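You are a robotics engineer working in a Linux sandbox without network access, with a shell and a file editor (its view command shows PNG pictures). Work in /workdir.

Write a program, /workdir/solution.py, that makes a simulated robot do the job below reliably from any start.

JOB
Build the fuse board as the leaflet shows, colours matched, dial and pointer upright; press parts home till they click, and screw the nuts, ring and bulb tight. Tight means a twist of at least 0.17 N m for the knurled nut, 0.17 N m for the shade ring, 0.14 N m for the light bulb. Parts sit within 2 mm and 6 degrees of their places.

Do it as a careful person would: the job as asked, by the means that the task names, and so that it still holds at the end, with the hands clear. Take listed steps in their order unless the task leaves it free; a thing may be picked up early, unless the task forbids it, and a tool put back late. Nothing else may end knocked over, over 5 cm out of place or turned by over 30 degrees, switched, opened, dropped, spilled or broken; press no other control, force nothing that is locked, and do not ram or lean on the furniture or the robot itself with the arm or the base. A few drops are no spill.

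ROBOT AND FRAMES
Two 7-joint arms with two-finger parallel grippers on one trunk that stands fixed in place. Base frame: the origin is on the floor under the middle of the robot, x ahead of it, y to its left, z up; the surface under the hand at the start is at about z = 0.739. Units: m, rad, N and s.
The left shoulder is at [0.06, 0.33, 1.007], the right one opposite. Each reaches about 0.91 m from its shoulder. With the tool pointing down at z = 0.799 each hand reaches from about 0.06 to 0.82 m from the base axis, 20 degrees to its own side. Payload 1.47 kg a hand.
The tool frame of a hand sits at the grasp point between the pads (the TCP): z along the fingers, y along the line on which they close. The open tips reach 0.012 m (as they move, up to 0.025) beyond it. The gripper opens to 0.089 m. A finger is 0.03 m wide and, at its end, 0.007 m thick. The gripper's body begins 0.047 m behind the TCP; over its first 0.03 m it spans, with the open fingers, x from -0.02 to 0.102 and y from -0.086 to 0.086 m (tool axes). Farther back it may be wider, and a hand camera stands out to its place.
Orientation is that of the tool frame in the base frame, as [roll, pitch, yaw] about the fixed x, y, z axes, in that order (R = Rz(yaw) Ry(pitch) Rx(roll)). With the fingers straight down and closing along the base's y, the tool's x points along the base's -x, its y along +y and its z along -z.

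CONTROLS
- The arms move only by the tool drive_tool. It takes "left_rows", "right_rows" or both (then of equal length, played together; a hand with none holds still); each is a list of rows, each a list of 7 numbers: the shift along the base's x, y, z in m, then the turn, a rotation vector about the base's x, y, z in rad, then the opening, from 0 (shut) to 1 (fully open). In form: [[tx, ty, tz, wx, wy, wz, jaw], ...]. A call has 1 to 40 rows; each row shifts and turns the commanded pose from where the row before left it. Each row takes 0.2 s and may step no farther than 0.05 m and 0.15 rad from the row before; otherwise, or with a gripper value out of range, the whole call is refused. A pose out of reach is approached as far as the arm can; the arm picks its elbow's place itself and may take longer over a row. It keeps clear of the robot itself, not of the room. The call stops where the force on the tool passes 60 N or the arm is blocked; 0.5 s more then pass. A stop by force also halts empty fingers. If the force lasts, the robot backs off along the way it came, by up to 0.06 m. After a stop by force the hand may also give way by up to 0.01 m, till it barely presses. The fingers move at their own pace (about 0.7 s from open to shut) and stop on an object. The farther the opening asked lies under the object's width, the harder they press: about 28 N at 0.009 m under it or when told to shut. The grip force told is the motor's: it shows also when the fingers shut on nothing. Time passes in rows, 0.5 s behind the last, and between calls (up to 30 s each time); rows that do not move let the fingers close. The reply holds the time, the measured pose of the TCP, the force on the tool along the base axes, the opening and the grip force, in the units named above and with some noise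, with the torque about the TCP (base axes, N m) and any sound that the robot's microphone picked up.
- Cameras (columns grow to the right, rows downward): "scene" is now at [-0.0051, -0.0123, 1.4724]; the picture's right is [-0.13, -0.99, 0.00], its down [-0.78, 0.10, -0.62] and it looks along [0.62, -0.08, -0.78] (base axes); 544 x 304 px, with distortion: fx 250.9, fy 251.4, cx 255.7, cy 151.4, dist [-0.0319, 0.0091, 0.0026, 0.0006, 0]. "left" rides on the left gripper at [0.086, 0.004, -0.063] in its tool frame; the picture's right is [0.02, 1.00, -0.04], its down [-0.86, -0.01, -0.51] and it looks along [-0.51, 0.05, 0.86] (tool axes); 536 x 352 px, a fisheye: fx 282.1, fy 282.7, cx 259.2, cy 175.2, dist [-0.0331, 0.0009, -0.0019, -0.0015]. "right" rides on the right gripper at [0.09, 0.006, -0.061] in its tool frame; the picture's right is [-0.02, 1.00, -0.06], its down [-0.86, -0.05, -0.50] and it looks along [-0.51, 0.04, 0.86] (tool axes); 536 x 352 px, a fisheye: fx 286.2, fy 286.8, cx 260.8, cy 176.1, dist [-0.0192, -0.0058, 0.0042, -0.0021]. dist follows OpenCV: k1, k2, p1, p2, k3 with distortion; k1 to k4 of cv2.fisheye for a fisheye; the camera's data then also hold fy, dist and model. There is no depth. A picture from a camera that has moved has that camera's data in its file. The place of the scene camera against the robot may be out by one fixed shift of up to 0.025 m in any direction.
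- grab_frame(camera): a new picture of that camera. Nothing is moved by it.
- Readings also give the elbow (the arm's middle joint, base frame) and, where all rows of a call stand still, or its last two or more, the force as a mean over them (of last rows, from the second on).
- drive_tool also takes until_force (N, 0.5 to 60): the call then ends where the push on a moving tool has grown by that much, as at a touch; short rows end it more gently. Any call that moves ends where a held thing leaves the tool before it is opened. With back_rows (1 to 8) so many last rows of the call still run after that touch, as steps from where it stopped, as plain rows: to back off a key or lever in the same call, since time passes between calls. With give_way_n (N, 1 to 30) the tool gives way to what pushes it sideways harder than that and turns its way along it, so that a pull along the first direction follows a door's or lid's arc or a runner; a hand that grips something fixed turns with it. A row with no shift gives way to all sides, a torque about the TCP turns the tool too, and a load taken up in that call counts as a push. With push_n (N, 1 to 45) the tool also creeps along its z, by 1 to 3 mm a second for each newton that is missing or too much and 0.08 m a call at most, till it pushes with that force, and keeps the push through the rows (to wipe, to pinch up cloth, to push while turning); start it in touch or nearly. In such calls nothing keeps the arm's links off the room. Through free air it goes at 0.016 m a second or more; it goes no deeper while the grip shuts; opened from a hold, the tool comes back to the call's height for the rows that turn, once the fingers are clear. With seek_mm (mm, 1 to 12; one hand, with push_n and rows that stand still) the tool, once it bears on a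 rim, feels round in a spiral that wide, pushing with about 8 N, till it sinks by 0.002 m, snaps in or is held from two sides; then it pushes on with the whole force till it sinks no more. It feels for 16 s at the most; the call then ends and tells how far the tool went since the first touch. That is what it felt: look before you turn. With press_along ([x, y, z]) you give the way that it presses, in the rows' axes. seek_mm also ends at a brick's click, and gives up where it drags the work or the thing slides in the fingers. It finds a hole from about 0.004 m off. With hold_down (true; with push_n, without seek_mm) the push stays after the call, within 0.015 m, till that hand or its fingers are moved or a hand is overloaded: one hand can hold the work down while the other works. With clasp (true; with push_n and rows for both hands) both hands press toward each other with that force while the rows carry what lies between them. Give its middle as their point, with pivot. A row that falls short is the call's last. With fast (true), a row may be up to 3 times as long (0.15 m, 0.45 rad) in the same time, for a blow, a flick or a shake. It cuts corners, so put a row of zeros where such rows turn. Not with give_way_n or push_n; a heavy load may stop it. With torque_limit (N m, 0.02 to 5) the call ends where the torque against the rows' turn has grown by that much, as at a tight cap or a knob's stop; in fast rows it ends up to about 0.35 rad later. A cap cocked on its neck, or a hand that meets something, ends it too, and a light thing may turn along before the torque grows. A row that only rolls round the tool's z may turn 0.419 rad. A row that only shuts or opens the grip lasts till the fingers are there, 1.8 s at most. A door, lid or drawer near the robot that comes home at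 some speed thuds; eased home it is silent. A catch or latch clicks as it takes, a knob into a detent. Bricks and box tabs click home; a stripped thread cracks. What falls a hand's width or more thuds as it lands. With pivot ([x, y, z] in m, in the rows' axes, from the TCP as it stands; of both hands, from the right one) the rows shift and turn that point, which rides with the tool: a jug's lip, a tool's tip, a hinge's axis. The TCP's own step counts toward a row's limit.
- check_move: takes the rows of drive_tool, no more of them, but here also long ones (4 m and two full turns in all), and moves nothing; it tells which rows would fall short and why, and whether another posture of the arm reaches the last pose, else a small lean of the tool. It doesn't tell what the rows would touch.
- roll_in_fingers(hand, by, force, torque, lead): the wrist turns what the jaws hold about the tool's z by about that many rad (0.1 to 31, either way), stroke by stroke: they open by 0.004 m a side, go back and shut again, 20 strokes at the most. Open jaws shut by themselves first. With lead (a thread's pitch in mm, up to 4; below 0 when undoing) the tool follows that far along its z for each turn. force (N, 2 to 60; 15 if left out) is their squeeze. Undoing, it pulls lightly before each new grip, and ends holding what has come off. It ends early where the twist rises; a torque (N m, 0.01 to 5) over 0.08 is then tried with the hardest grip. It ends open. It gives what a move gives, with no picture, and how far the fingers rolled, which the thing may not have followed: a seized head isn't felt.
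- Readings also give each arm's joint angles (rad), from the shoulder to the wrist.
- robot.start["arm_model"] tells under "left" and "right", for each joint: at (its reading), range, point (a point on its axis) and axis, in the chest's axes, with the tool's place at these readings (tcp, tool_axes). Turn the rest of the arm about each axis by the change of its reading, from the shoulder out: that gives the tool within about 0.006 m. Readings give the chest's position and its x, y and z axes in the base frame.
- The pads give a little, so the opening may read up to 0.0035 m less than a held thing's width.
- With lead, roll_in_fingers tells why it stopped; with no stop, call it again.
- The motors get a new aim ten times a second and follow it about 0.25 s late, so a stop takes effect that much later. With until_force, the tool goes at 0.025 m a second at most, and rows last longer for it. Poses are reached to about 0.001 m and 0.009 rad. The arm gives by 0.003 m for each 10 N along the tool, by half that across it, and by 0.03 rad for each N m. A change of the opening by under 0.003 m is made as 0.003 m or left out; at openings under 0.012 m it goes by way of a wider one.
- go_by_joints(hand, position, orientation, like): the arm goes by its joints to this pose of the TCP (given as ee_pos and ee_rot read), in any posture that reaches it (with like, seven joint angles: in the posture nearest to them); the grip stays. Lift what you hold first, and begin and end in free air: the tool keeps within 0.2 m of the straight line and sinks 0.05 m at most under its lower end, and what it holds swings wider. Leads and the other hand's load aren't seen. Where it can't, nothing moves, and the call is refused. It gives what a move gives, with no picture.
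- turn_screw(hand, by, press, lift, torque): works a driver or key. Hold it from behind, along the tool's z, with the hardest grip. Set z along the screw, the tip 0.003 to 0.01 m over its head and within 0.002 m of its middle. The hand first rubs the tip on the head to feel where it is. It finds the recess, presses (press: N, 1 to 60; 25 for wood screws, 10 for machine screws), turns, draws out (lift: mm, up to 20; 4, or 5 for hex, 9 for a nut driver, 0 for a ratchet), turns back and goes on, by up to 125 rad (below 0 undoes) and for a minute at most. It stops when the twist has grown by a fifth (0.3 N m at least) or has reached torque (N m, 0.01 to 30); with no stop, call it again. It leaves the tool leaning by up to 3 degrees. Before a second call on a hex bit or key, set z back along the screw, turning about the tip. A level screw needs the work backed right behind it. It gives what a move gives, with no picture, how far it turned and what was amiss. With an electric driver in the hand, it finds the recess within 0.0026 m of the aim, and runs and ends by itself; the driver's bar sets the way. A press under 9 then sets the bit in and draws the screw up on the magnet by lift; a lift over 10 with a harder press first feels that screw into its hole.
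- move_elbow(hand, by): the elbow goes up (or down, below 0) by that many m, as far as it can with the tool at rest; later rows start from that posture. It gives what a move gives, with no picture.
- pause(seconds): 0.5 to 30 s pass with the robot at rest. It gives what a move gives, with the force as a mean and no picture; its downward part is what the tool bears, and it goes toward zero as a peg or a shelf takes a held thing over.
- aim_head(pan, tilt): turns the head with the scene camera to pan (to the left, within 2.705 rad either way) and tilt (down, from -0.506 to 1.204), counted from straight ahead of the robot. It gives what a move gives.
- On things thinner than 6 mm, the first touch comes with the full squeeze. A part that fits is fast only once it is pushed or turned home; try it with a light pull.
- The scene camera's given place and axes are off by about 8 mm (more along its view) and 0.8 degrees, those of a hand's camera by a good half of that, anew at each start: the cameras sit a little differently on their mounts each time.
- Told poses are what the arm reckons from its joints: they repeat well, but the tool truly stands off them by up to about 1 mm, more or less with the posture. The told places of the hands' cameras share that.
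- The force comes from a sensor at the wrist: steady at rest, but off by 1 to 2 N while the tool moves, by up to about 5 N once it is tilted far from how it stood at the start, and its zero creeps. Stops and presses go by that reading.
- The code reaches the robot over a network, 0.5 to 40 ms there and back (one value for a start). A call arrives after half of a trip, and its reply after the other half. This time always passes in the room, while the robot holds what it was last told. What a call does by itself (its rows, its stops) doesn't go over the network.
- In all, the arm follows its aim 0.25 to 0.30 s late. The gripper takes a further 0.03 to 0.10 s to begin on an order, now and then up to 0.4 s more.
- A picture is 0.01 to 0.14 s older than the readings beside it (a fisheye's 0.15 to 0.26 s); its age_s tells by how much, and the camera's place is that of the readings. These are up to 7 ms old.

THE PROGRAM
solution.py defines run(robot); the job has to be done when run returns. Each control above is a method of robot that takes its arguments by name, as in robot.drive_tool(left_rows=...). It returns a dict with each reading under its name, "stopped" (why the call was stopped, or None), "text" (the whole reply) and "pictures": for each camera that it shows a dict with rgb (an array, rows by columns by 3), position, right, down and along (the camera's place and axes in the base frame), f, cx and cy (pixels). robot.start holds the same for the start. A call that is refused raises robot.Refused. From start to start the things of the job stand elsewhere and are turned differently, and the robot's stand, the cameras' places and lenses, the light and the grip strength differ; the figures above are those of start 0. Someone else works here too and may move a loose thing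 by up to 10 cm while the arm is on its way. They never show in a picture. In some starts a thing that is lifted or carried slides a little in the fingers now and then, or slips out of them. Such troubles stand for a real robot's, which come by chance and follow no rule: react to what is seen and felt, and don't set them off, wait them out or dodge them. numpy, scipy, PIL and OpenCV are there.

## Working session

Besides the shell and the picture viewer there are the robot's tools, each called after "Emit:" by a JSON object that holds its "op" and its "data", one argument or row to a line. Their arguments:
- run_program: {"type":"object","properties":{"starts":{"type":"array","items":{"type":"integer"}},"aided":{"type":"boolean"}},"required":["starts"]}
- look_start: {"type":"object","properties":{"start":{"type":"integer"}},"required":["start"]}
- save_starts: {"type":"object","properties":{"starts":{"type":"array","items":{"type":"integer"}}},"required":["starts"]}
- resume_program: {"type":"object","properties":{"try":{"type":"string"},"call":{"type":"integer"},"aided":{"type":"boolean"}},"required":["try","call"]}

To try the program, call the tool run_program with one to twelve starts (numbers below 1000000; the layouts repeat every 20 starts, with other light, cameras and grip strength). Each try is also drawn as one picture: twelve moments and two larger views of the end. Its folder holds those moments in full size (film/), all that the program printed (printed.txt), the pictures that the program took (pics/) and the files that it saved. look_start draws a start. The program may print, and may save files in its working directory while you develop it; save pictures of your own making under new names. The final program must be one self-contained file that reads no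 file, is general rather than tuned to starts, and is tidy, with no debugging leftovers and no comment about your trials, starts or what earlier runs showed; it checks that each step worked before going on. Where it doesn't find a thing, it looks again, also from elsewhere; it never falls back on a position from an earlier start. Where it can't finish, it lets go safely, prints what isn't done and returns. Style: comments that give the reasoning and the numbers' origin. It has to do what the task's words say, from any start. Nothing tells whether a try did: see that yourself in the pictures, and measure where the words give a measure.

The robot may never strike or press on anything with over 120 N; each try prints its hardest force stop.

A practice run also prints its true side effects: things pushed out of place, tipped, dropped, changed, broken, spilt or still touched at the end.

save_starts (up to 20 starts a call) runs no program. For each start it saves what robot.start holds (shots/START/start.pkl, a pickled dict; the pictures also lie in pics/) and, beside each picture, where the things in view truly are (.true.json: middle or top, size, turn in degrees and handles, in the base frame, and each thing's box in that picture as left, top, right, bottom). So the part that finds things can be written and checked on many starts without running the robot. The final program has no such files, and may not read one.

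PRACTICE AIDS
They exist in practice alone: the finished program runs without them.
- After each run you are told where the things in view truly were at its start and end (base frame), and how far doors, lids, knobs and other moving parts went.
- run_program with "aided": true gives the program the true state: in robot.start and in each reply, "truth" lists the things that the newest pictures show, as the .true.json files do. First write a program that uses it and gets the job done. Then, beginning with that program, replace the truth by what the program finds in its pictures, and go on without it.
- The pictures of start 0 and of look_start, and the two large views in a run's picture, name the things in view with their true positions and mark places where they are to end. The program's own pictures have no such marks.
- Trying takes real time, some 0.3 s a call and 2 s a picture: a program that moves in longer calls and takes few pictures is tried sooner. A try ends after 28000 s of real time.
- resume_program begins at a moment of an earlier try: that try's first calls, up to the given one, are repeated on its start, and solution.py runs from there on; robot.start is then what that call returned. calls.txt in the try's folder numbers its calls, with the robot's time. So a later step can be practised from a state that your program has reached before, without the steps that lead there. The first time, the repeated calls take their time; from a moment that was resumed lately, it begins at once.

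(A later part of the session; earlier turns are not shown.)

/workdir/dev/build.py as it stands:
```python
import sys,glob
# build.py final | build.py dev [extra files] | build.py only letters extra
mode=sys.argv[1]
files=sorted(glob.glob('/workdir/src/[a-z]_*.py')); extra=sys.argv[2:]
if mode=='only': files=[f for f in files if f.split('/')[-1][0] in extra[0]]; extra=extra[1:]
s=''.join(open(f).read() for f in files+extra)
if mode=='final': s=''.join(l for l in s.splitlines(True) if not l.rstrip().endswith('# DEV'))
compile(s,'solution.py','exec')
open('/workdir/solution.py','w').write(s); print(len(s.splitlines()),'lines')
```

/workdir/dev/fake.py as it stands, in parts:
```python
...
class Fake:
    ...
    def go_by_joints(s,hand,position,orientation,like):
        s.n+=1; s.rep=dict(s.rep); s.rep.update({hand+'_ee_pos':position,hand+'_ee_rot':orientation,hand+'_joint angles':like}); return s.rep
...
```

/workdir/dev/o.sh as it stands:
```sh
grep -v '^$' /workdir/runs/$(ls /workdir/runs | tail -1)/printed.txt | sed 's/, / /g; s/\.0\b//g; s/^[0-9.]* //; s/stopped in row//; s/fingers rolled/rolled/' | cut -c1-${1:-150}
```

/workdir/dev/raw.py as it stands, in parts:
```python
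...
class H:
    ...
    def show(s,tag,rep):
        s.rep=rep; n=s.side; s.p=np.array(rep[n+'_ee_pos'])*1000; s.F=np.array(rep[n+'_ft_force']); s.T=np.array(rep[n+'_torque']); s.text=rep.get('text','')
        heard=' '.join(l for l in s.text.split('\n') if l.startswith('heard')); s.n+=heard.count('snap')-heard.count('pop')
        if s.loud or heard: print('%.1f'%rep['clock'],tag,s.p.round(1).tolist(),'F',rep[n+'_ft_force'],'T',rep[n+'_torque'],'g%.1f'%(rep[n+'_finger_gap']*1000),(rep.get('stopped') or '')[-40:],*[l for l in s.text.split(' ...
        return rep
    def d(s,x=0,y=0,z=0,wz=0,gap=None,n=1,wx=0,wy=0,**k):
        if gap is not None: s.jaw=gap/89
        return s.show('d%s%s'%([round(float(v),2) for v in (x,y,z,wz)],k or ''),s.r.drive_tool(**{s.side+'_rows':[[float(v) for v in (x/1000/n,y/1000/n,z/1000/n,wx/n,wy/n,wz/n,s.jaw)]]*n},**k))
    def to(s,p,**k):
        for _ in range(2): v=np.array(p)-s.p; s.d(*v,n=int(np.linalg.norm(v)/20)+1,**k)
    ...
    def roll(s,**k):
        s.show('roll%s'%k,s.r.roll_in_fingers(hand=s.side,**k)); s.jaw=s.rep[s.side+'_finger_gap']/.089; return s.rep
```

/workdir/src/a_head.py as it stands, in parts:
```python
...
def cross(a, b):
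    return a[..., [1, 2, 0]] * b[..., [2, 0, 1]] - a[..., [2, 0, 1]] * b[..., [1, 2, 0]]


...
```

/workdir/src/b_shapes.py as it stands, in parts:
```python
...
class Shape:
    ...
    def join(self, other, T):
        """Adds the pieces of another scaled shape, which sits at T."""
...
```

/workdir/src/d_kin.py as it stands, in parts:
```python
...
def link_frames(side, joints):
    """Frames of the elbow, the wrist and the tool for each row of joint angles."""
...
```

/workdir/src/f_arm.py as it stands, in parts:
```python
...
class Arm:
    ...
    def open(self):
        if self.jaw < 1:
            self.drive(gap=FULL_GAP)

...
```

```bash
cd /workdir && cat src/d_kin.py; python3 dev/build.py only ad dev/raw.py; cat >> solution.py <<'E'
def run(robot):
    h=H(robot,'left',54.8/89); h.loud=False
    h.d(z=60,n=3); h.d(n=4)
    def series(tag,f,n=14):
        p0=h.p; P=[]; t0=h.rep['clock']
        for i in range(n): f(i); P.append(h.p-p0)
        P=np.array(P); print(0,tag,'%.1f s'%((h.rep['clock']-t0)/n),h.rep['left_ee_rot'])
        for k in range(3): print('0  ',' '.join('%.1f'%v for v in P[:,k]))
    series('still',lambda i:h.d())
    series('x',lambda i:h.d(x=.2)); series('-x',lambda i:h.d(x=-.2)); series('y',lambda i:h.d(y=.2)); series('z',lambda i:h.d(z=-.2))
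    series('roll .4',lambda i:h.d(wz=.4),8); series('roll -.1',lambda i:h.d(wz=-.1)); series('roll -.1 x',lambda i:h.d(x=.2,wz=-.1)); series('roll +.1 z',lambda i:h.d(z=-.2,wz=.1))
    q0=np.array(h.rep['left_joint angles']); print(0,q0,link_frames('left',q0)[2][0][:3,3]*1000-h.p)
    def go(q):
        T=link_frames('left',q)[2][0]
        h.show('go',robot.go_by_joints(hand='left',position=T[:3,3].tolist(),like=q.tolist(),orientation=Rotation.from_matrix(T[:3,:3]).as_euler('xyz').tolist()))
    series('go7',lambda i:go(q0-np.eye(7)[6]*.1*(i+1))); series('go4',lambda i:go(q0-np.eye(7)[6]*1.4+np.eye(7)[3]*.0005*(i+1)))
    print(0,h.text)
    print('\n'*2500)
E
```

```text
# ---------------------------------------------------------------------------------------------
# The arms' geometry. The link lengths are those of robot.start["arm_model"] with all joints at
# zero; the left arm counts every other joint the opposite way.

SHOULDER = {'left': np.array([0.06, 0.33, 1.0069]), 'right': np.array([0.06, -0.33, 1.0069])}
JOINT_SIGN = {'left': np.array([-1, 1, -1, 1, -1, 1, -1]), 'right': np.ones(7)}
JOINT_LOW = np.array([-3.054, -2.024, -3.054, -0.052, -3.054, -1.658, -3.054])
JOINT_HIGH = np.array([3.054, 2.059, 3.054, 3.159, 3.054, 3.106, 3.054])
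UPPER_ARM, FOREARM = np.array([0.0525, 0, 0.293]), np.array([-0.0775, 0, 0.3425])
WRIST_TO_TCP = np.array([-0.076, 0, 0.2469])
LONGEST_STRETCH = 0.646     # shoulder to wrist; 0.649 is dead straight


def hinge(axis, angles):
    """A stack of turns about y (axis 1) or z (axis 2)."""
    i, j = (axis + 1) % 3, (axis + 2) % 3
    T = np.tile(np.eye(4), (len(angles), 1, 1))
    T[:, i, i] = T[:, j, j] = np.cos(angles)
    T[:, j, i], T[:, i, j] = np.sin(angles), -np.sin(angles)
    return T


def link_frames(side, joints):
    """Frames of the elbow, the wrist and the tool for each row of joint angles."""
    q = (np.atleast_2d(joints) * JOINT_SIGN[side]).T
    elbow = (pose(SHOULDER[side]) @ hinge(2, q[0]) @ hinge(1, q[1]) @ hinge(2, q[2])
             @ pose(UPPER_ARM) @ hinge(1, q[3]))
    wrist = elbow @ pose(FOREARM) @ hinge(2, q[4]) @ hinge(1, q[5])
    return elbow, wrist, wrist @ pose(WRIST_TO_TCP) @ hinge(2, q[6] + np.pi)


def within_limits(angles):
    return ((angles > JOINT_LOW + 0.1) & (angles < JOINT_HIGH - 0.1)).all(1)


def joint_angles(side, tools, swivel=0.0, bend=1):
    """Joint angles (NaN if there are none) for a stack of tool poses.

    swivel leans the elbow out of the upright plane, towards the right; bend is the sign of the
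    sixth joint. The wrist sits beside the tool's axis, in one plane with it and the forearm, so
    its place is found by a few rounds of substitution.
    """
    a, b = np.linalg.norm(UPPER_ARM), np.linalg.norm(FOREARM)
    kink_a, kink_b = np.arcsin(UPPER_ARM[0] / a), np.arcsin(-FOREARM[0] / b)
    along = tools[:, :3, 2]
    flange = tools[:, :3, 3] - WRIST_TO_TCP[2] * along - SHOULDER[side]
    wrist = flange
    for _ in range(8):
        span, line, before = np.linalg.norm(wrist, axis=1, keepdims=True), unit(wrist), wrist
        left = unit(cross(Z, line))
        up = cross(line, left) * np.cos(swivel) - left * np.sin(swivel)
        at_wrist = np.arccos(np.clip((b * b + span ** 2 - a * a) / (2 * b * span), -1, 1))
        fore = line * np.cos(at_wrist + kink_b) - up * np.sin(at_wrist + kink_b)
        inward = -bend * unit(fore - along * dot(fore, along)[:, None])
        wrist = flange - WRIST_TO_TCP[0] * inward
    at_shoulder = np.arccos(np.clip((a * a + span ** 2 - b * b) / (2 * a * span), -1, 1))
    upper = line * np.cos(at_shoulder + kink_a) + up * np.sin(at_shoulder + kink_a)
    elbow_axis, wrist_axis = cross(up, line), cross(along, inward)
    shoulder_axis = unit(cross(Z, upper))
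    shoulder_axis *= np.where(dot(shoulder_axis, elbow_axis) < 0, -1, 1)[:, None]

    def about(axis, u, v):
        return np.arctan2(dot(cross(u, v), axis), dot(u, v))

    q = np.stack([about(Z, Y, shoulder_axis), about(shoulder_axis, Z, upper),
                  about(upper, shoulder_axis, elbow_axis),
                  (at_wrist + at_shoulder)[:, 0] + kink_a + kink_b,
                  about(fore, elbow_axis, wrist_axis), about(wrist_axis, fore, along),
                  about(along, inward, -tools[:, :3, 0])], 1)
    good = (span[:, 0] < LONGEST_STRETCH) & (np.linalg.norm(wrist - before, axis=1) < MM) & within_limits(q)
    return np.where(good[:, None], q * JOINT_SIGN[side], np.nan)
185 lines
```

Emit:
{"op": "resume_program", "data": {
  "try": "018_start13",
  "call": 182
}}

```text
start 13: the program ran to its end; ended at 452 s after 150 calls; force stops 0; side effects: none; picture: runs/024_start13/film.png
truly, at the start (base frame, m): fuse board middle [0.443, 0.147, 0.768], turned -1.0 degrees; neutral block middle [0.554, -0.061, 0.744], turned 19.0 degrees; brass link middle [0.694, 0.08, 0.741], turned -87.0 degrees; blue-marked fuse base middle [0.714, 0.575, 0.749], turned 103.0 degrees; blue-marked fuse carrier middle [0.387, 0.38, 0.748], turned -154.0 degrees; pilot lamp middle [0.677, 0.459, 0.749], turned -8.0 degrees; red-marked fuse base middle [0.668, -0.1, 0.749], turned 6.0 degrees; red-marked fuse carrier middle [0.695, 0.165, 0.748], turned -92.0 degrees; pilot lamp middle [0.645, 0.22, 0.749], turned -11.0 degrees; yellow-marked fuse base middle [0.54, 0.364, 0.749], turned 12.0 degrees; yellow-marked fuse carrier middle [0.728, 0.283, 0.748], turned 77.0 degrees; pilot lamp middle [0.501, 0.535, 0.749], turned 122.0 degrees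; voltmeter middle [0.672, -0.328, 0.751], turned 140.0 degrees; selector knob middle [0.589, 0.415, 0.746], turned 5.0 degrees; cable bush middle [0.435, -0.29, 0.745], turned 29.0 degrees; cable bush middle [0.433, -0.149, 0.745], turned -72.0 degrees
truly, at the end (base frame, m): fuse board middle [0.443, 0.148, 0.768], turned -2.0 degrees; neutral block middle [0.554, -0.061, 0.744], turned 19.0 degrees; brass link middle [0.694, 0.08, 0.741], turned -87.0 degrees; blue-marked fuse base middle [0.714, 0.575, 0.749], turned 103.0 degrees; blue-marked fuse carrier middle [0.387, 0.38, 0.748], turned -154.0 degrees; pilot lamp middle [0.677, 0.459, 0.749], turned -8.0 degrees; red-marked fuse base middle [0.668, -0.1, 0.749], turned 6.0 degrees; red-marked fuse carrier middle [0.695, 0.165, 0.748], turned -92.0 degrees; pilot lamp middle [0.645, 0.22, 0.749], turned -11.0 degrees; yellow-marked fuse base middle [0.54, 0.364, 0.749], turned 12.0 degrees; yellow-marked fuse carrier middle [0.728, 0.283, 0.748], turned 77.0 degrees; pilot lamp middle [0.501, 0.535, 0.749], turned 122.0 degrees; voltmeter middle [0.672, -0.328, 0.751], turned 140.0 degrees; selector knob middle [0.589, 0.415, 0.746], turned 5.0 degrees; cable bush middle [0.435, -0.29, 0.745], turned 29.0 degrees; cable bush middle [0.433, -0.149, 0.745], turned -72.0 degrees
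```

```bash
cd /workdir && sh dev/o.sh 200
```

```text
start [558.5 203.5 862.2] F [-0.4 -0.1 0.9] T [0 -0.03 -0.02] g54.5 
still 0.8 s [3.141 0 -0.028]
  0 0 0 0 0 0 0 0 0 0 0 0 0 0
  0 0 0 0 0 0 0 0 0 0 0 0 0 0
  0.1 0.1 0.1 0.1 0.1 0.1 0.1 0.1 0.1 0.1 0.1 0.1 0.1 0.1
x 0.8 s [3.141 0 -0.028]
  0 0 1.1 1 1 1 1 1 2 2 2 2 2 2.8
  0 0 0.3 0.1 0.1 0.1 0.1 0.1 0.5 0.5 0.5 0.5 0.5 0.5
  0 0 0.2 0 0.1 0.1 0.1 0.1 -0.1 0 0 0 0 -0.1
-x 0.8 s [3.141 0 -0.028]
  0.1 -0.5 -0.9 -0.8 -0.8 -0.8 -2 -1.9 -1.9 -1.9 -1.9 -2.7 -2.7 -2.7
  0 -0.1 -0.3 -0.3 -0.3 -0.3 -0.3 -0.3 -0.3 -0.2 -0.3 -0.4 -0.4 -0.4
  0.1 0 0.3 0.3 0.3 0.3 0.3 0.2 0.2 0.2 0.2 0.2 0.3 0.3
y 0.8 s [3.141 0 -0.028]
  0 0 -0.2 -0.3 -0.3 -0.3 -0.3 -0.3 -0.4 -0.4 -0.4 -0.4 -0.4 -0.5
  0 0 1.2 1.1 1.1 1.1 1.1 1.1 2.2 2.1 2.1 2.1 2.1 3.3
  0 0 -0.2 -0.1 -0.1 -0.1 -0.1 -0.1 -0.2 -0.1 -0.1 -0.1 -0.1 -0.2
z 0.8 s [3.141 0 -0.028]
  0.1 0.1 0.1 0 0.1 0.1 0.1 0.1 0 0.1 0 0 0.1 0
  -0.2 -0.2 -0.2 -0.2 -0.2 -0.2 -0.2 -0.2 -0.2 -0.2 -0.2 -0.2 -0.2 -0.2
  0.1 0.1 0.1 -1.3 -1.2 -1.2 -1.2 -1.2 -2 -1.9 -1.9 -1.9 -1.9 -2.9
roll .4 0.8 s [3.14 -0.003 -3.105]
  0.7 0.3 0.3 0.3 0.1 0.9 0.6 0
  0.1 -0.1 -0.4 0.6 -0.7 -0.1 -0.1 -0.1
  -0.2 -0.4 0.2 0.3 -0.1 0.9 0.1 -0.6
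roll -.1 0.8 s [3.14 -0.005 1.778]
  0.1 0.2 0.1 0.2 0.3 0 0.3 0.5 0.3 0.5 0.4 0.1 0.3 0.3
  -0.2 -0.3 0.4 -0.1 -0.1 -0.6 -0.1 -0.4 -0.2 -0.4 0.4 0.1 0 -0.4
  0.3 0.2 0.3 0.4 0.4 0.6 0.9 1.1 0.9 1.1 0.9 0.5 0.6 0.7
roll -.1 x 0.8 s [3.141 -0.002 0.375]
  0 0.3 0.3 1 1.2 1.4 1.4 1.5 1.4 2.4 2.5 2.5 2.2 3.2
  0 -0.3 0.8 0.4 0.1 0 -0.1 0 0 0.3 0.1 0.9 -0.1 -0.1
  0.3 0 0.2 0 0.2 0.3 0.3 0.3 0.3 0.3 0.5 0.6 0.2 0.1
roll +.1 z 0.8 s [3.138 0 1.775]
  -0.2 -0.3 -0.2 -0.1 -0.1 -0.4 -0.3 -0.4 -0.4 -0.4 -0.4 -0.2 -0.2 -0.2
  1.3 0.4 0.8 0.6 0.8 0.5 0.2 0.8 0.6 0.8 0.5 0.9 0 0.5
  0.2 0.1 -1 -0.9 -0.7 -1.9 -0.9 -1.1 -1.4 -2.3 -2 -2.9 -3 -2.9
[ 1.363  0.579 -1.316  1.908  0.618  1.148  1.587] [-0.14642831  0.05866624 -0.46992526]
go7 0.9 s [3.142 -0.007 0.373]
  -0.1 0.1 -0.6 -0.5 -0.1 -0.3 -0.1 0 0 0.3 0.1 0.1 0.3 0
  0 0 0.2 0.3 0.1 0.8 0.2 0.1 0.3 0.6 0.2 0.1 0.2 0.1
  -0.2 -0.2 -0.4 -0.4 -0.4 -0.2 -0.2 -0.2 -0.3 0 -0.3 -0.3 -0.1 -0.2
go4 0.8 s [-3.138 0.002 0.375]
  0.3 0.2 -0.9 -0.8 -0.8 -0.8 -0.8 -0.7 -1.6 -1.7 -1.7 -1.7 -2 -2
  0.1 0.2 0.1 0.1 0.1 1.3 1.2 1.2 0.9 1 1 1 2.1 1.9
  -0.1 -0.1 -0.3 -1.1 -1.1 -1.3 -1.3 -1.4 -2.3 -2.3 -2.3 -2.3 -2.1 -2.1
clock: 451.5
left_ee_pos: [0.5597 0.2083 0.9147]
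left_ee_rot: [-3.138 0.002 0.375]
left_ft_force: [-0.2 -0.1 1]
left_torque: [0.01 0 -0.03]
left_finger_gap: 0.0545
left_grasp_force: 0.1
left_joint angles: [1.342 0.539 -1.278 1.918 0.572 1.127 0.213]
left_elbow: [0.1461 0.1819 1.251]
right_ee_pos: [0.3001 -0.4796 1.0804]
right_ee_rot: [3.138 0 0]
right_ft_force: [-0.6 0.5 0.3]
right_torque: [-0.08 -0.08 0]
right_finger_gap: 0.0887
right_grasp_force: 0.1
right_joint angles: [-0.578 -0.667 0.014 2.295 0.007 1.511 -0.567]
right_elbow: [-0.057 -0.2532 1.2698]
chest position: [-0.0001 0.0001 1.007]
chest axes: [[1 0 0] [0 1 0] [0 0 1]]
head pan tilt: [0.129 0.951]
```

```bash
cd /workdir && cat dev/raw.py > solution.py; cat >> solution.py <<'E'
def run(robot):
    h=H(robot,'left',54.8/89); h.loud=False; c=np.array([559.3,203.2,862.2])
    h.d(n=4); zero=np.r_[h.F,h.T]
    def M(tag=''):
        w=np.r_[h.F,h.T]-zero; m=w[3:]+np.cross([0,0,(h.p[2]-774)/1000],w[:3]); print(0,tag,h.p.round(1).tolist(),'F',w[:3].round(1).tolist(),'M',m.round(2).tolist()); return w
    for s in (1,-1):
        h.d(y=4*s)
        for i in range(9):
            if h.n<0: break
            h.d(y=1.05*s); M('side')
        h.to(c); h.d(n=5)
    print('\n'*2500)
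E
```

```text
(no output)
```

Emit:
{"op": "resume_program", "data": {
  "try": "018_start13",
  "call": 182
}}

```text
start 13: the program ran to its end; ended at 349 s after 18 calls; force stops 0; side effects: the hand isn't clear of fb bulb; picture: runs/025_start13/film.png
truly, at the start (base frame, m): fuse board middle [0.443, 0.147, 0.768], turned -1.0 degrees; neutral block middle [0.554, -0.061, 0.744], turned 19.0 degrees; brass link middle [0.694, 0.08, 0.741], turned -87.0 degrees; blue-marked fuse base middle [0.714, 0.575, 0.749], turned 103.0 degrees; blue-marked fuse carrier middle [0.387, 0.38, 0.748], turned -154.0 degrees; pilot lamp middle [0.677, 0.459, 0.749], turned -8.0 degrees; red-marked fuse base middle [0.668, -0.1, 0.749], turned 6.0 degrees; red-marked fuse carrier middle [0.695, 0.165, 0.748], turned -92.0 degrees; pilot lamp middle [0.645, 0.22, 0.749], turned -11.0 degrees; yellow-marked fuse base middle [0.54, 0.364, 0.749], turned 12.0 degrees; yellow-marked fuse carrier middle [0.728, 0.283, 0.748], turned 77.0 degrees; pilot lamp middle [0.501, 0.535, 0.749], turned 122.0 degrees; voltmeter middle [0.672, -0.328, 0.751], turned 140.0 degrees; selector knob middle [0.589, 0.415, 0.746], turned 5.0 degrees; cable bush middle [0.435, -0.29, 0.745], turned 29.0 degrees; cable bush middle [0.433, -0.149, 0.745], turned -72.0 degrees
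truly, at the end (base frame, m): fuse board middle [0.443, 0.149, 0.768], turned -1.0 degrees; neutral block middle [0.554, -0.061, 0.744], turned 19.0 degrees; brass link middle [0.694, 0.08, 0.741], turned -87.0 degrees; blue-marked fuse base middle [0.714, 0.575, 0.749], turned 103.0 degrees; blue-marked fuse carrier middle [0.387, 0.38, 0.748], turned -154.0 degrees; pilot lamp middle [0.677, 0.459, 0.749], turned -8.0 degrees; red-marked fuse base middle [0.668, -0.1, 0.749], turned 6.0 degrees; red-marked fuse carrier middle [0.695, 0.165, 0.748], turned -92.0 degrees; pilot lamp middle [0.645, 0.22, 0.749], turned -11.0 degrees; yellow-marked fuse base middle [0.54, 0.364, 0.749], turned 12.0 degrees; yellow-marked fuse carrier middle [0.728, 0.283, 0.748], turned 77.0 degrees; pilot lamp middle [0.501, 0.535, 0.749], turned 122.0 degrees; voltmeter middle [0.672, -0.328, 0.751], turned 140.0 degrees; selector knob middle [0.589, 0.415, 0.746], turned 5.0 degrees; cable bush middle [0.435, -0.29, 0.745], turned 29.0 degrees; cable bush middle [0.433, -0.149, 0.745], turned -72.0 degrees
```

```bash
cd /workdir && sh dev/o.sh 200
```

```text
start [558.5 203.5 862.2] F [-0.4 -0.1 0.9] T [0 -0.03 -0.02] g54.5 
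side [559.2 208.1 862.4] F [-0.1 0 -0.1] M [-0.01 -0.01 0]
side [559.2 209.2 862.5] F [-0.1 -0.1 0] M [0.02 -0.01 -0.01]
side [558.8 209.9 862.3] F [-0.1 -0.4 -0.3] M [0.06 -0.01 -0.01]
side [558.8 210.2 862.2] F [0.4 -2 -0.3] M [0.17 0.02 0.01]
side [558.7 210.4 862.1] F [1.1 -3.6 -0.7] M [0.27 0.09 0.02]
side [558.5 211.6 862.5] F [1 -4 -1.6] M [0.31 0.07 0.01]
side [558.7 211.8 862.3] F [-1.1 -4.8 0.2] M [0.33 -0.08 -0.03]
side [558.7 212 862.2] F [-0.9 -6.1 0] M [0.44 -0.08 -0.03]
d[0 1.05 0 0] [559 217.2 862.6] F [0.1 -1 1.7] T [-0.01 0.02 -0.02] g54.8  heard: pop
side [559 217.2 862.6] F [0.2 -0.7 0.7] M [0.01 0.03 0]
```

```bash
cd /workdir && python3 dev/build.py only ad dev/raw.py; cat >> solution.py <<'E'
def run(robot):
    h=H(robot,'left',54.8/89); h.loud=False
    h.d(z=60,n=3); h.d(n=4)
    def series(tag,f,n=12):
        p0=h.p; P=[]; t0=h.rep['clock']; q0=np.array(h.rep['left_joint angles'])
        for i in range(n): f(i); P.append(h.p-p0)
        P=np.array(P); print(0,tag,'%.1f s'%((h.rep['clock']-t0)/n),(h.rep['left_joint angles']-q0).round(3).tolist())
        for k in range(3): print('0  ',' '.join('%.1f'%v for v in P[:,k]))
    series('give x',lambda i:h.d(x=.2,give_way_n=5))
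    series('give roll .2',lambda i:h.d(wz=.2,give_way_n=5))
    series('give roll -.4',lambda i:h.d(wz=-.4,give_way_n=5))
    series('roll .012',lambda i:h.d(wz=.012))
    series('roll .04',lambda i:h.d(wz=.04))
    series('roll .03x10',lambda i:h.d(wz=.3,n=10))
    series('rif',lambda i:h.roll(by=.3),8)
    print('\n'*2500)
E
```

```text
185 lines
```

Emit:
{"op": "resume_program", "data": {
  "try": "018_start13",
  "call": 182
}}

```text
start 13: the program ran to its end; ended at 430 s after 82 calls; force stops 0; side effects: none; picture: runs/026_start13/film.png
truly, at the start (base frame, m): fuse board middle [0.443, 0.147, 0.768], turned -1.0 degrees; neutral block middle [0.554, -0.061, 0.744], turned 19.0 degrees; brass link middle [0.694, 0.08, 0.741], turned -87.0 degrees; blue-marked fuse base middle [0.714, 0.575, 0.749], turned 103.0 degrees; blue-marked fuse carrier middle [0.387, 0.38, 0.748], turned -154.0 degrees; pilot lamp middle [0.677, 0.459, 0.749], turned -8.0 degrees; red-marked fuse base middle [0.668, -0.1, 0.749], turned 6.0 degrees; red-marked fuse carrier middle [0.695, 0.165, 0.748], turned -92.0 degrees; pilot lamp middle [0.645, 0.22, 0.749], turned -11.0 degrees; yellow-marked fuse base middle [0.54, 0.364, 0.749], turned 12.0 degrees; yellow-marked fuse carrier middle [0.728, 0.283, 0.748], turned 77.0 degrees; pilot lamp middle [0.501, 0.535, 0.749], turned 122.0 degrees; voltmeter middle [0.672, -0.328, 0.751], turned 140.0 degrees; selector knob middle [0.589, 0.415, 0.746], turned 5.0 degrees; cable bush middle [0.435, -0.29, 0.745], turned 29.0 degrees; cable bush middle [0.433, -0.149, 0.745], turned -72.0 degrees
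truly, at the end (base frame, m): fuse board middle [0.443, 0.148, 0.768], turned -2.0 degrees; neutral block middle [0.554, -0.061, 0.744], turned 19.0 degrees; brass link middle [0.694, 0.08, 0.741], turned -87.0 degrees; blue-marked fuse base middle [0.714, 0.575, 0.749], turned 103.0 degrees; blue-marked fuse carrier middle [0.387, 0.38, 0.748], turned -154.0 degrees; pilot lamp middle [0.677, 0.459, 0.749], turned -8.0 degrees; red-marked fuse base middle [0.668, -0.1, 0.749], turned 6.0 degrees; red-marked fuse carrier middle [0.695, 0.165, 0.748], turned -92.0 degrees; pilot lamp middle [0.645, 0.22, 0.749], turned -11.0 degrees; yellow-marked fuse base middle [0.54, 0.364, 0.749], turned 12.0 degrees; yellow-marked fuse carrier middle [0.728, 0.283, 0.748], turned 77.0 degrees; pilot lamp middle [0.501, 0.535, 0.749], turned 122.0 degrees; voltmeter middle [0.672, -0.328, 0.751], turned 140.0 degrees; selector knob middle [0.589, 0.415, 0.746], turned 5.0 degrees; cable bush middle [0.435, -0.29, 0.745], turned 29.0 degrees; cable bush middle [0.433, -0.149, 0.745], turned -72.0 degrees
```

```bash
cd /workdir && sh dev/o.sh 200
```

```text
start [558.5 203.5 862.2] F [-0.4 -0.1 0.9] T [0 -0.03 -0.02] g54.5 
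give x 0.8 s [-0.007 0.007 0.004 -0.009 0.005 0.004 -0.005]
  0 0 0 1.1 1 1 1 1 2 2 2 2
  0 0 0 0.1 0.2 0.1 0.2 0.2 0.7 0.7 0.7 0.7
  0.1 0.1 0.1 0.2 0.2 0.2 0.2 0.2 0.1 0.2 0.2 0.2
give roll .2 0.8 s [0.235 0.279 -0.361 -0.026 0.327 0.129 2.182]
  0 -0.1 0.1 0.1 0.1 0.6 0 0.3 0.5 0.4 0.7 0.6
  -0.1 -0.4 0 0.2 0.3 -0.4 -0.5 -0.4 0 0 -0.6 -0.5
  0 0 0.2 0.4 0.3 0.1 0 -0.2 0 -0.1 0 0
give roll -.4 0.8 s [-0.696 -0.391 0.881 0.026 -0.533 -0.154 -4.437]
  -0.3 0.1 0 -0.7 -0.2 -0.5 -0.4 -0.5 -0.5 -0.3 0 -0.1
  -0.1 0.7 0.2 0.3 0.7 0.1 0.5 -0.8 -0.3 -0.3 0.5 0.1
  -0.9 -0.2 -0.3 -0.2 0.1 -0.2 -0.2 -0.4 -0.6 -0.3 0 -0.2
roll .012 0.8 s [0.01 0 -0.01 0 0.004 0 0.145]
  0 0 0 0 0 0 0.1 0.1 0.1 0.1 0.1 0.1
  0.3 0.3 0.3 0.3 0.3 0.3 0.3 0.3 0.3 0.3 0.3 0.4
  0.2 0.1 0.2 0.1 0.1 0.1 0.1 0.1 0.1 0.1 0.1 0.1
roll .04 0.8 s [0.03 0.003 -0.035 -0.002 0.014 0.002 0.468]
  0 0 0 0 0 0 0 0.1 0.1 0.1 0.1 -0.1
  -0.1 -0.1 0 0 0 0 0 0 0 0 0 -0.1
  0 -0.1 -0.1 -0.1 -0.2 -0.2 -0.2 -0.2 -0.3 -0.2 -0.3 0.6
roll .03x10 2.6 s [0.475 0.137 -0.541 0.004 0.229 0.028 3.441]
  0.3 -0.1 0.1 0.1 -0.7 -0.1 -0.3 -0.2 -0.2 -0.2 -0.2 -0.2
  -0.1 -0.6 -0.2 -0.7 -0.2 -0.2 0.1 -0.7 -0.6 -0.5 -0.4 -0.9
  -0.8 -0.4 -0.7 -0.4 -0.7 -0.3 -0.9 -0.9 -0.6 -0.2 -0.6 -0.3
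rif 2.1 s [0 0 0 0 0 -0.002 0.004]
  -0.1 -0.1 0 0 -0.1 -0.1 -0.1 -0.1
  0.5 0.5 0.5 0.5 0.5 0.5 0.5 0.5
  -0.1 -0.1 -0.1 -0.1 -0.1 -0.1 -0.1 -0.1
```

```bash
cd /workdir && cat > t.py <<'E'
import pickle,numpy as np
def readlog(path):
    out = []
    with open(path, 'rb') as f:
        while True:
            try: out.append(pickle.load(f))
            except (EOFError, pickle.UnpicklingError): return out
for r in ('018_start11','018_start13','018_start19','018_start9'):
    L=[i for i in readlog(f'runs/{r}/tape.pkl') if i[0] not in('state','grab_frame') and not isinstance(i[2],str)]
    for a,b in zip(L,L[1:]):
        if b[0]=='roll_in_fingers':
            s=b[1]['hand']; print(r,b[1]['lead'],a[2][s+'_joint angles'][6],np.subtract(b[2][s+'_joint angles'],a[2][s+'_joint angles']).round(2),b[2].get('fingers rolled'),b[2].get('strokes'),round(b[2]['clock']-a[2]['clock']))
E
python3 t.py
```

```text
018_start11 3 -1.424 [ 0.03 -0.01 -0.06  0.04  0.05 -0.03  1.62] 10.716 6 48
018_start11 3.6 1.175 [ 0.08 -0.   -0.17  0.02  0.14 -0.01  0.99] 1.047 1 5
018_start11 3.6 2.335 [-0.12  0.    0.25 -0.   -0.21 -0.01 -1.84] 13.265 7 68
018_start13 3 -2.496 [-0.45 -0.14  0.5   0.03 -0.34 -0.1   3.01] 13.491 7 69
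018_start13 3.6 -0.079 [-0.5  -0.14  0.55  0.02 -0.28 -0.07 -2.59] 2.793 2 6
018_start13 3.6 -2.838 [-0.09 -0.01  0.1   0.01 -0.03 -0.02  2.75] 7.47 5 45
018_start13 3.6 -0.265 [-0.58  0.02  0.61 -0.01 -0.25  0.02 -2.46] 18.326 7 64
018_start19 3 -1.892 [ 0.02  0.02 -0.04 -0.03  0.04  0.02  2.16] 12.217 6 50
018_start19 3.6 1.241 [-0.04 -0.01  0.08  0.02 -0.06 -0.01 -0.61] 2.496 3 16
018_start19 3.6 0.737 [-0.07 -0.01  0.14  0.04 -0.13 -0.03 -1.11] 8.884 6 48
018_start9 3 -1.648 [ 0.   -0.01  0.    0.01 -0.01 -0.01  0.04] 0.017 2 12
018_start9 3 -1.391 [ 0.   -0.    0.    0.01 -0.   -0.    0.03] 0.017 2 12
018_start9 3 -1.131 [ 0.05  0.02 -0.07 -0.02  0.04  0.01  1.49] 11.449 6 51
018_start9 3.6 0.691 [ 0.26  0.04 -0.4   0.    0.3   0.    2.11] 5.411 3 18
018_start9 3.6 2.971 [-0.04  0.04  0.03 -0.05 -0.01  0.01 -0.16] 15.533 6 64
018_start9 3.6 2.981 [-0.01 -0.01  0.02  0.02 -0.02 -0.02 -0.15] 15.533 6 62
```

```bash
cd /workdir && cat dev/raw.py > solution.py; cat >> solution.py <<'E'
def run(robot):
    h=H(robot,'left',54.8/89); h.loud=False; c=np.array([559.3,204.2,859.2])
    h.d(n=4); zero=np.r_[h.F,h.T]
    W=lambda: np.r_[h.F,h.T]-zero
    def top():
        h.d(z=45,n=3); h.d(gap=0); h.to(c+[0,0,38]); h.d(z=-16,n=16,until_force=3); print(0,'top',h.p[2]); h.to(c+[0,0,45]); h.d(gap=52); h.to(c)
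    top()
    for rnd in range(5):
        h.d(x=-11,n=2)
        for s in (1,-1,1,-1):
            h.d(y=c[1]-s*3.5-h.p[1])
            for i in range(6):
                if s*W()[1]>1.5: break
                h.d(y=-s*1.05)
            a=W(); h.d(x=s*11,n=3); b=W(); h.d(x=s*11,n=3); print(0,h.p.round(1).tolist(),a[:3].round(1).tolist(),b[:3].round(1).tolist(),W()[:3].round(1).tolist())
        h.d(y=-5); h.to(c); top()
    print('\n'*2500)
E
```

```text
(no output)
```

Emit:
{"op": "resume_program", "data": {
  "try": "018_start13",
  "call": 182
}}

```text
start 13: the program ran to its end; ended at 531 s after 200 calls; force stops 0; side effects: the hand isn't clear of fb bulb; picture: runs/027_start13/film.png
truly, at the start (base frame, m): fuse board middle [0.443, 0.147, 0.768], turned -1.0 degrees; neutral block middle [0.554, -0.061, 0.744], turned 19.0 degrees; brass link middle [0.694, 0.08, 0.741], turned -87.0 degrees; blue-marked fuse base middle [0.714, 0.575, 0.749], turned 103.0 degrees; blue-marked fuse carrier middle [0.387, 0.38, 0.748], turned -154.0 degrees; pilot lamp middle [0.677, 0.459, 0.749], turned -8.0 degrees; red-marked fuse base middle [0.668, -0.1, 0.749], turned 6.0 degrees; red-marked fuse carrier middle [0.695, 0.165, 0.748], turned -92.0 degrees; pilot lamp middle [0.645, 0.22, 0.749], turned -11.0 degrees; yellow-marked fuse base middle [0.54, 0.364, 0.749], turned 12.0 degrees; yellow-marked fuse carrier middle [0.728, 0.283, 0.748], turned 77.0 degrees; pilot lamp middle [0.501, 0.535, 0.749], turned 122.0 degrees; voltmeter middle [0.672, -0.328, 0.751], turned 140.0 degrees; selector knob middle [0.589, 0.415, 0.746], turned 5.0 degrees; cable bush middle [0.435, -0.29, 0.745], turned 29.0 degrees; cable bush middle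 [0.433, -0.149, 0.745], turned -72.0 degrees
truly, at the end (base frame, m): fuse board middle [0.442, 0.149, 0.768], turned -1.0 degrees; neutral block middle [0.554, -0.061, 0.744], turned 19.0 degrees; brass link middle [0.694, 0.08, 0.741], turned -87.0 degrees; blue-marked fuse base middle [0.714, 0.575, 0.749], turned 103.0 degrees; blue-marked fuse carrier middle [0.387, 0.38, 0.748], turned -154.0 degrees; pilot lamp middle [0.677, 0.459, 0.749], turned -8.0 degrees; red-marked fuse base middle [0.668, -0.1, 0.749], turned 6.0 degrees; red-marked fuse carrier middle [0.695, 0.165, 0.748], turned -92.0 degrees; pilot lamp middle [0.645, 0.22, 0.749], turned -11.0 degrees; yellow-marked fuse base middle [0.54, 0.364, 0.749], turned 12.0 degrees; yellow-marked fuse carrier middle [0.728, 0.283, 0.748], turned 77.0 degrees; pilot lamp middle [0.501, 0.535, 0.749], turned 122.0 degrees; voltmeter middle [0.672, -0.328, 0.751], turned 140.0 degrees; selector knob middle [0.589, 0.415, 0.746], turned 5.0 degrees; cable bush middle [0.435, -0.29, 0.745], turned 29.0 degrees; cable bush middle [0.433, -0.149, 0.745], turned -72.0 degrees
```

```bash
cd /workdir && sh dev/o.sh 200
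```

```text
start [558.5 203.5 862.2] F [-0.4 -0.1 0.9] T [0 -0.03 -0.02] g54.5 
top 890.4
[569.7 198.4 858.8] [-0.6 2.3 0.1] [-1.3 3.4 0.4] [-1.1 3.2 -1.2]
[548.3 209.2 858.9] [-1.2 -2 -0.3] [0.5 -3.2 -1] [1.2 -2.3 -1.4]
[570.5 198.4 859] [-0.5 1.6 0.2] [-1.4 2.1 0.4] [-1.1 1.8 -2]
[549 209.1 858.8] [0.3 -1.7 -0.2] [0.7 -1.6 -0.4] [1.1 -2.5 -0.5]
top 888.1
[570.3 198.5 859] [0.7 1.9 -0.1] [-1.1 2.6 -0.1] [-1 1.9 -0.1]
[548.7 209.1 859.5] [0.4 -1.8 -0.1] [1.4 -1.3 -0.3] [0.9 -2.4 -0.4]
[570.6 198.3 858.7] [1 2.5 0] [-0.9 2.4 0.5] [-0.6 2.5 0.2]
[548.9 209.2 859.2] [-0.2 -2.4 -0.1] [1.4 -3.3 -1.1] [0.7 -2.4 -0.6]
top 885.9
[570.3 198.8 858.9] [-0.5 1.9 0.4] [-1 2.2 0] [-1.7 1.8 0.3]
[548.3 209.4 858.9] [0 -2.4 -0.1] [0.9 -3.3 -2.3] [1.4 -2.8 -2]
[570.6 198.5 859.2] [-0.5 1.6 0.3] [-1.8 2.2 0.3] [-0.9 1.2 0.9]
[549.3 210.3 860] [0.8 -2.3 0] [2.8 -2.7 0.6] [1.8 -1.8 1.1]
top 884.7
[568.9 199.3 858.8] [-0.3 2.6 0.3] [-2.8 3.2 1.3] [-2.2 2.6 0.8]
[549.3 210.9 860] [1.1 -3.4 -0.5] [2.9 -2.8 0.2] [2.5 -2.5 0.6]
[569 199.7 859] [-0.3 2.1 0.4] [-1.7 2.5 1.3] [-2.9 3.1 0.7]
[548 210.8 859.8] [-1.4 -1.9 0.5] [2.8 -2.5 0] [1.7 -1.5 0.4]
top 884.5
[570 199.9 858.7] [-0.7 3.3 0.6] [-2.4 3.2 0.6] [-2.2 2.9 1]
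[550 211.4 860] [1.2 -3 -0.6] [2.5 -2.3 0.8] [2.3 -1.9 1]
[569.2 200.2 858.6] [-0.4 2.3 0.5] [-2.4 3.3 1] [-2.9 4 1]
[549.2 211.7 860] [-2.5 -1.8 0.4] [2.6 -2.3 0.2] [1.9 -1.8 0.1]
top 884.5
```

```bash
cd /workdir && cat src/e_bench.py; grep -n "def fingertip" -B3 -A22 src/*.py | cut -d- -f3- | head -40; grep -n "_AT\b\|^WAYS\|PANEL_TOP =" src/b_shapes.py | head
```

```text
# ---------------------------------------------------------------------------------------------
# The room that the arms have: a height map of the bench, the wall on its left, the other arm.

CELL = 2.5 * MM
MAP_CORNER, MAP_SIZE = np.array([0.1, -0.85]), (420, 680)
TALLEST = 0.30      # the leaflet

# Balls that hold the left arm's links, as (x, y, z, radius) in the frames of the elbow, the wrist
# and the tool; measured in the head's pictures. The right arm is their mirror image.
ELBOW_BALLS = np.array([(0, 0, 0, 0.065), (0, 0.08, 0, 0.065), (-0.07, 0.08, 0.02, 0.07),
                        (-0.078, 0.03, 0.11, 0.06), (-0.078, 0, 0.2, 0.05), (-0.078, -0.02, 0.28, 0.06)])
WRIST_BALLS = np.array([(0, -0.02, 0, 0.06), (0, 0.05, -0.03, 0.06), (-0.06, 0.035, -0.03, 0.06),
                        (-0.076, 0, 0.02, 0.05), (-0.076, 0, 0.07, 0.045)])
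HAND_BALLS = np.array([(0, 0, -0.1, 0.075), (0.075, 0, -0.07, 0.045), (0, 0, -0.02, 0.06)])
# In the base frame: the arms' feet, the beam that bears them, and the head's post.
TRUNK_BALLS = np.array([(0.06, y, z, 0.085) for y in (-0.33, 0.33) for z in (0.8, 0.9, 1.0)]
                       + [(0.02, y, 0.68, 0.14) for y in (-0.2, -0.1, 0, 0.1, 0.2)]
                       + [(-0.03, 0, z, 0.12) for z in (0.8, 0.9, 1.0, 1.1, 1.2, 1.3, 1.45)])


def disc(radius):
    return cv2.getStructuringElement(cv2.MORPH_ELLIPSE, (2 * radius + 1, 2 * radius + 1))


def carried(frames, points):
    """The points as each of a stack of frames carries them."""
    return points @ frames[:, :3, :3].transpose(0, 2, 1) + frames[:, None, :3, 3]


def finger_points(gap):
    # Sections of a finger: distance from its tip, thickness, half width (mm).
    sections = ((0, 7, 15), (8, 9, 15), (16, 11, 15), (27, 14, 15), (42, 22, 16), (58, 33, 18), (75, 42, 20))
    return np.array([(x * half * MM, side * (gap / 2 + y * MM), fingertip(gap) - back * MM)
                     for back, thickness, half in sections for y in (0, thickness)
                     for x in (-1, -0.5, 0, 0.5, 1) for side in (-1, 1)])


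# Points 8 mm inside the gripper's body and its camera.
BODY_POINTS = np.vstack([0.051 * circle(16) + z * Z for z in (-0.085, -0.11, -0.135, -0.16)]
                        + list(itertools.product((0.055, 0.075, 0.096), (-0.015, 0.015), (-0.055, -0.1))))


def arm_balls(side, joints):
    """Centres (for each posture) and radii of the arm's balls; the hand's three come last."""
    frames, mirror = link_frames(side, joints), (1, 1 if side == 'left' else -1, 1)
    balls = (ELBOW_BALLS, WRIST_BALLS, HAND_BALLS)
    return (np.concatenate([carried(T, b[:, :3] * mirror) for T, b in zip(frames, balls)], 1),
            np.vstack(balls)[:, 3])


class Bench:
    def __init__(self):
        self.top = 0.739        # as the task tells it, till it is measured
        self.wall = None        # normal and offset
        self.wood = {}          # the wood's tones in each camera
        self.clear = np.full(MAP_SIZE, TALLEST, 'f4')       # the least height seen through
        self.maps = None

    def places(self, cells, height=0.0):
        return np.insert(MAP_CORNER + cells * CELL, 2, self.top + height, axis=-1)

    def cells(self, points):
        return ((points[..., :2] - MAP_CORNER) / CELL).round().astype('i4').clip(0, np.subtract(MAP_SIZE, 1))

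    def grid(self, stride, height=0.0):
        return self.places(np.moveaxis(np.indices(MAP_SIZE)[:, ::stride, ::stride], 0, -1), height)

    def learn_wood(self, views):
        """Most of the bench before the robot is bare, and wood is warmer than what lies on it."""
        near = self.grid(3)
        near = near[(np.abs(near[..., :2] - (0.45, -0.05)) < (0.12, 0.4)).all(2)]
        for side in {view.side for view in views}:
            tones = np.vstack([sample(v.tones, v.project(near))[v.shows(v.project(near))]
                               for v in views if v.side == side])
            warmth = tones[:, 0] + tones[:, 1]
            wood = np.median(tones[warmth > np.median(warmth)], 0)
            for _ in range(3):
                wood = np.median(tones[np.linalg.norm((tones - wood)[:, :2], axis=1) < 0.12], 0)
            self.wood[side] = wood

    def bare(self, view):
        """The pixels that show bare wood: its hue, no edge, and part of a large patch."""
        hue = np.linalg.norm((view.tones - self.wood[view.side])[..., :2], axis=2)
        slope = np.sqrt(sum(cv2.Sobel(view.tones, -1, i, 1 - i) ** 2 for i in (0, 1)).sum(2)) / 8
        mask = ((cv2.blur(hue, (3, 3)) < 0.11) & (slope < 0.055) & (view.valid > 0)).astype('u1')
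        _, labels, stats, _ = cv2.connectedComponentsWithStats(cv2.morphologyEx(mask, cv2.MORPH_OPEN, disc(2)))
        return ((labels > 0) & (stats[labels, cv2.CC_STAT_AREA] > 400)).astype('u1')

    def carve(self, view):
        """Where bare wood shows through a place, nothing stands that high."""
        bare = self.bare(view)
        for height in (0, 0.015, 0.03, 0.045, 0.06, 0.08):
            cells = np.argwhere(self.clear > height + MM)
            cells = cells[np.abs(cells - self.cells(view.eye)).max(1) < 0.6 / CELL]
            seen = sample(bare, view.project(self.places(cells, height))) > 0
            self.clear[tuple(cells[seen].T)] = height

    def find_wall(self):
        """The wall runs along the wood's left edge, some 2 cm beyond it."""
        wood = cv2.morphologyEx((self.clear == 0).astype('u1'), cv2.MORPH_OPEN, disc(4))
        rows = np.flatnonzero(wood.any(1))[::2]
        edge = self.places(np.c_[rows, MAP_SIZE[1] - 1 - wood[rows, ::-1].argmax(1)])
        normals = circle(720)[130:231]
        offsets = normals @ edge.T
        beyond = offsets[:, None, :] - offsets[:, :, None]
        support = (np.exp(-(beyond / (5 * MM)) ** 2) - 2 * (beyond > 12 * MM)).sum(2)
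        i, j = np.unravel_index(support.argmax(), support.shape)
        self.wall = normals[i], max(offsets[i, j], normals[i] @ SHOULDER['left'] + 0.1) + 0.015

    def stamp(self, things):
        heights = np.zeros(MAP_SIZE, 'f4')
        pieces = [apply(T, corners) for shape, T in things for corners in shape.corners]
        for points in sorted(pieces, key=lambda p: p[:, 2].max()):
            outline = cv2.convexHull(self.cells(points)[:, ::-1].astype('i4'))
            cv2.fillConvexPoly(heights, outline, points[:, 2].max() - self.top)
        return heights

    def vacate(self, things):
        self.clear[cv2.dilate(self.stamp(things), disc(5)) > 0] = 0

    def furnish(self, things, taken=()):
        """Makes the height maps, widened for fingers, gripper and arm, with these (shape, pose).

        taken: things that are about to be picked up, and so are in nobody's way.
        """
        known = self.stamp(things)
        unknown = np.where(cv2.dilate(known + self.stamp(taken), disc(5)) > 0, 0, self.clear)
        # What was never seen through is taken to rise like the leaflet: by 3 in 2 from its front
        # edge, and steeply from its sides.
        seen, rows = unknown == 0, np.arange(MAP_SIZE[0], dtype='f4')[:, None]
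        behind = (rows - np.maximum(np.maximum.accumulate(rows * seen), seen.argmax(0))).clip(0)
        inside = cv2.distanceTransform((~seen).astype('u1'), cv2.DIST_L2, 3)
        ramp = (0.012 + np.minimum(1.5 * behind, 4 * inside) * CELL).astype('f4')
        fine = np.maximum(cv2.dilate(known, disc(1)), np.minimum(unknown, ramp))
        self.maps = fine, cv2.dilate(fine, disc(4)), cv2.dilate(fine, disc(4), iterations=5)

    def free_spots(self, radius):
        """Roomy places to set a part down: handy for the left arm, for the right, and for both."""
        grid = self.grid(1)
        room = cv2.distanceTransform((self.maps[0] == 0).astype('u1'), cv2.DIST_L2, 5) * CELL - radius
        awkward = [np.abs(np.linalg.norm((grid - at)[..., :2], axis=2) - 0.42) for at in SHOULDER.values()]
        walled = (grid @ self.wall[0] - self.wall[1] + 0.25).clip(0)
        worth = room.clip(None, 0.07) - (room < 0.02) - 0.2 * walled - 0.03 * np.abs(grid[..., 1])
        best = {(worth - 0.8 * a ** 2).argmax() for a in (*awkward, np.maximum(*awkward))}
        return grid.reshape(-1, 3)[sorted(best)]

    def headroom(self, points, level):
        cells = self.cells(points)
        over = points[..., 2] - self.top - self.maps[level][cells[..., 0], cells[..., 1]]
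        return np.minimum(over, self.wall[1] - points @ self.wall[0])

    def hand_room(self, tools, gap, level=0):
        """The least clearance of the gripper at each of these poses."""
        return np.minimum(self.headroom(carried(tools, finger_points(gap)), level).min(1),
                          self.headroom(carried(tools, BODY_POINTS), 1).min(1) - 11 * MM)

    def arm_room(self, arm, joints, other_joints):
        """The least clearance of the links, for each posture, to the room and the rest of the robot."""
        centres, radii = arm_balls(arm.side, joints)
        room = (self.headroom(centres[:, :-3], 2) - radii[:-3]).min(1)
        others, sizes = arm_balls(arm.other.side, other_joints)
        others, sizes = np.vstack([others[0], TRUNK_BALLS[:, :3]]), np.r_[sizes + 0.02, TRUNK_BALLS[:, 3]]
        apart = np.linalg.norm(centres[:, :, None] - others, axis=3) - radii[:, None] - sizes
        return np.minimum(room, apart.min((1, 2)))
FULL_GAP = 0.089


src/c_view.py:9:def fingertip(gap):
    """How far the tips reach beyond the TCP: they ride on 55 mm links, 12 mm open, 25 mm at most."""
    return np.sqrt(0.055 ** 2 - (gap / 2 - 0.009) ** 2) - 0.030


def sample(image, pixels):
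    """Bilinear values at an array of (column, row); zero outside the picture."""
    flat = pixels.reshape(-1, 2).astype('f4')
    grid = np.zeros((len(flat) // 256 + 1, 256, 2), 'f4')
    grid.reshape(-1, 2)[:len(flat)] = flat
    values = cv2.remap(image, grid, None, cv2.INTER_LINEAR).reshape(-1, *image.shape[2:])
    return values[:len(flat)].reshape(pixels.shape[:-1] + image.shape[2:])


class View:
    """One picture of a hand's camera, with the camera's pose and its fisheye lens."""

    def __init__(self, data, side, tool, gap, error):
        self.rgb, self.side, self.tool, self.gap = data['rgb'], side, tool, gap
        axes = np.array([data['right'], data['down'], data['along']]).T
        self.told = pose(data['position'], Rotation.from_matrix(axes).as_matrix())
        self.focal, self.centre = np.array([data['f'], data['fy']]), np.array([data['cx'], data['cy']])
        self.dist = data['dist']
165:BOARD_SIZE, PANEL_TOP = (330, 220), 40
166:WAYS = (-55, 0, 55)
168:METER_AT, KNOB_AT, HOLDER_AT, NEUTRAL_AT = (-118, 55), (-118, -40), (120, 62), (120, -44)
169:BUSHES_AT = ((-28, -86), (28, -86))
170:STUDS_AT = ((120, -12), (120, -76))
178:    holes = [(METER_AT, 23), (HOLDER_AT, 17.5), *[(at, 9.7) for at in BUSHES_AT]]
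186:    for at in STUDS_AT:
188:    peg(KNOB_AT, 3, 51.5, STEEL)
```

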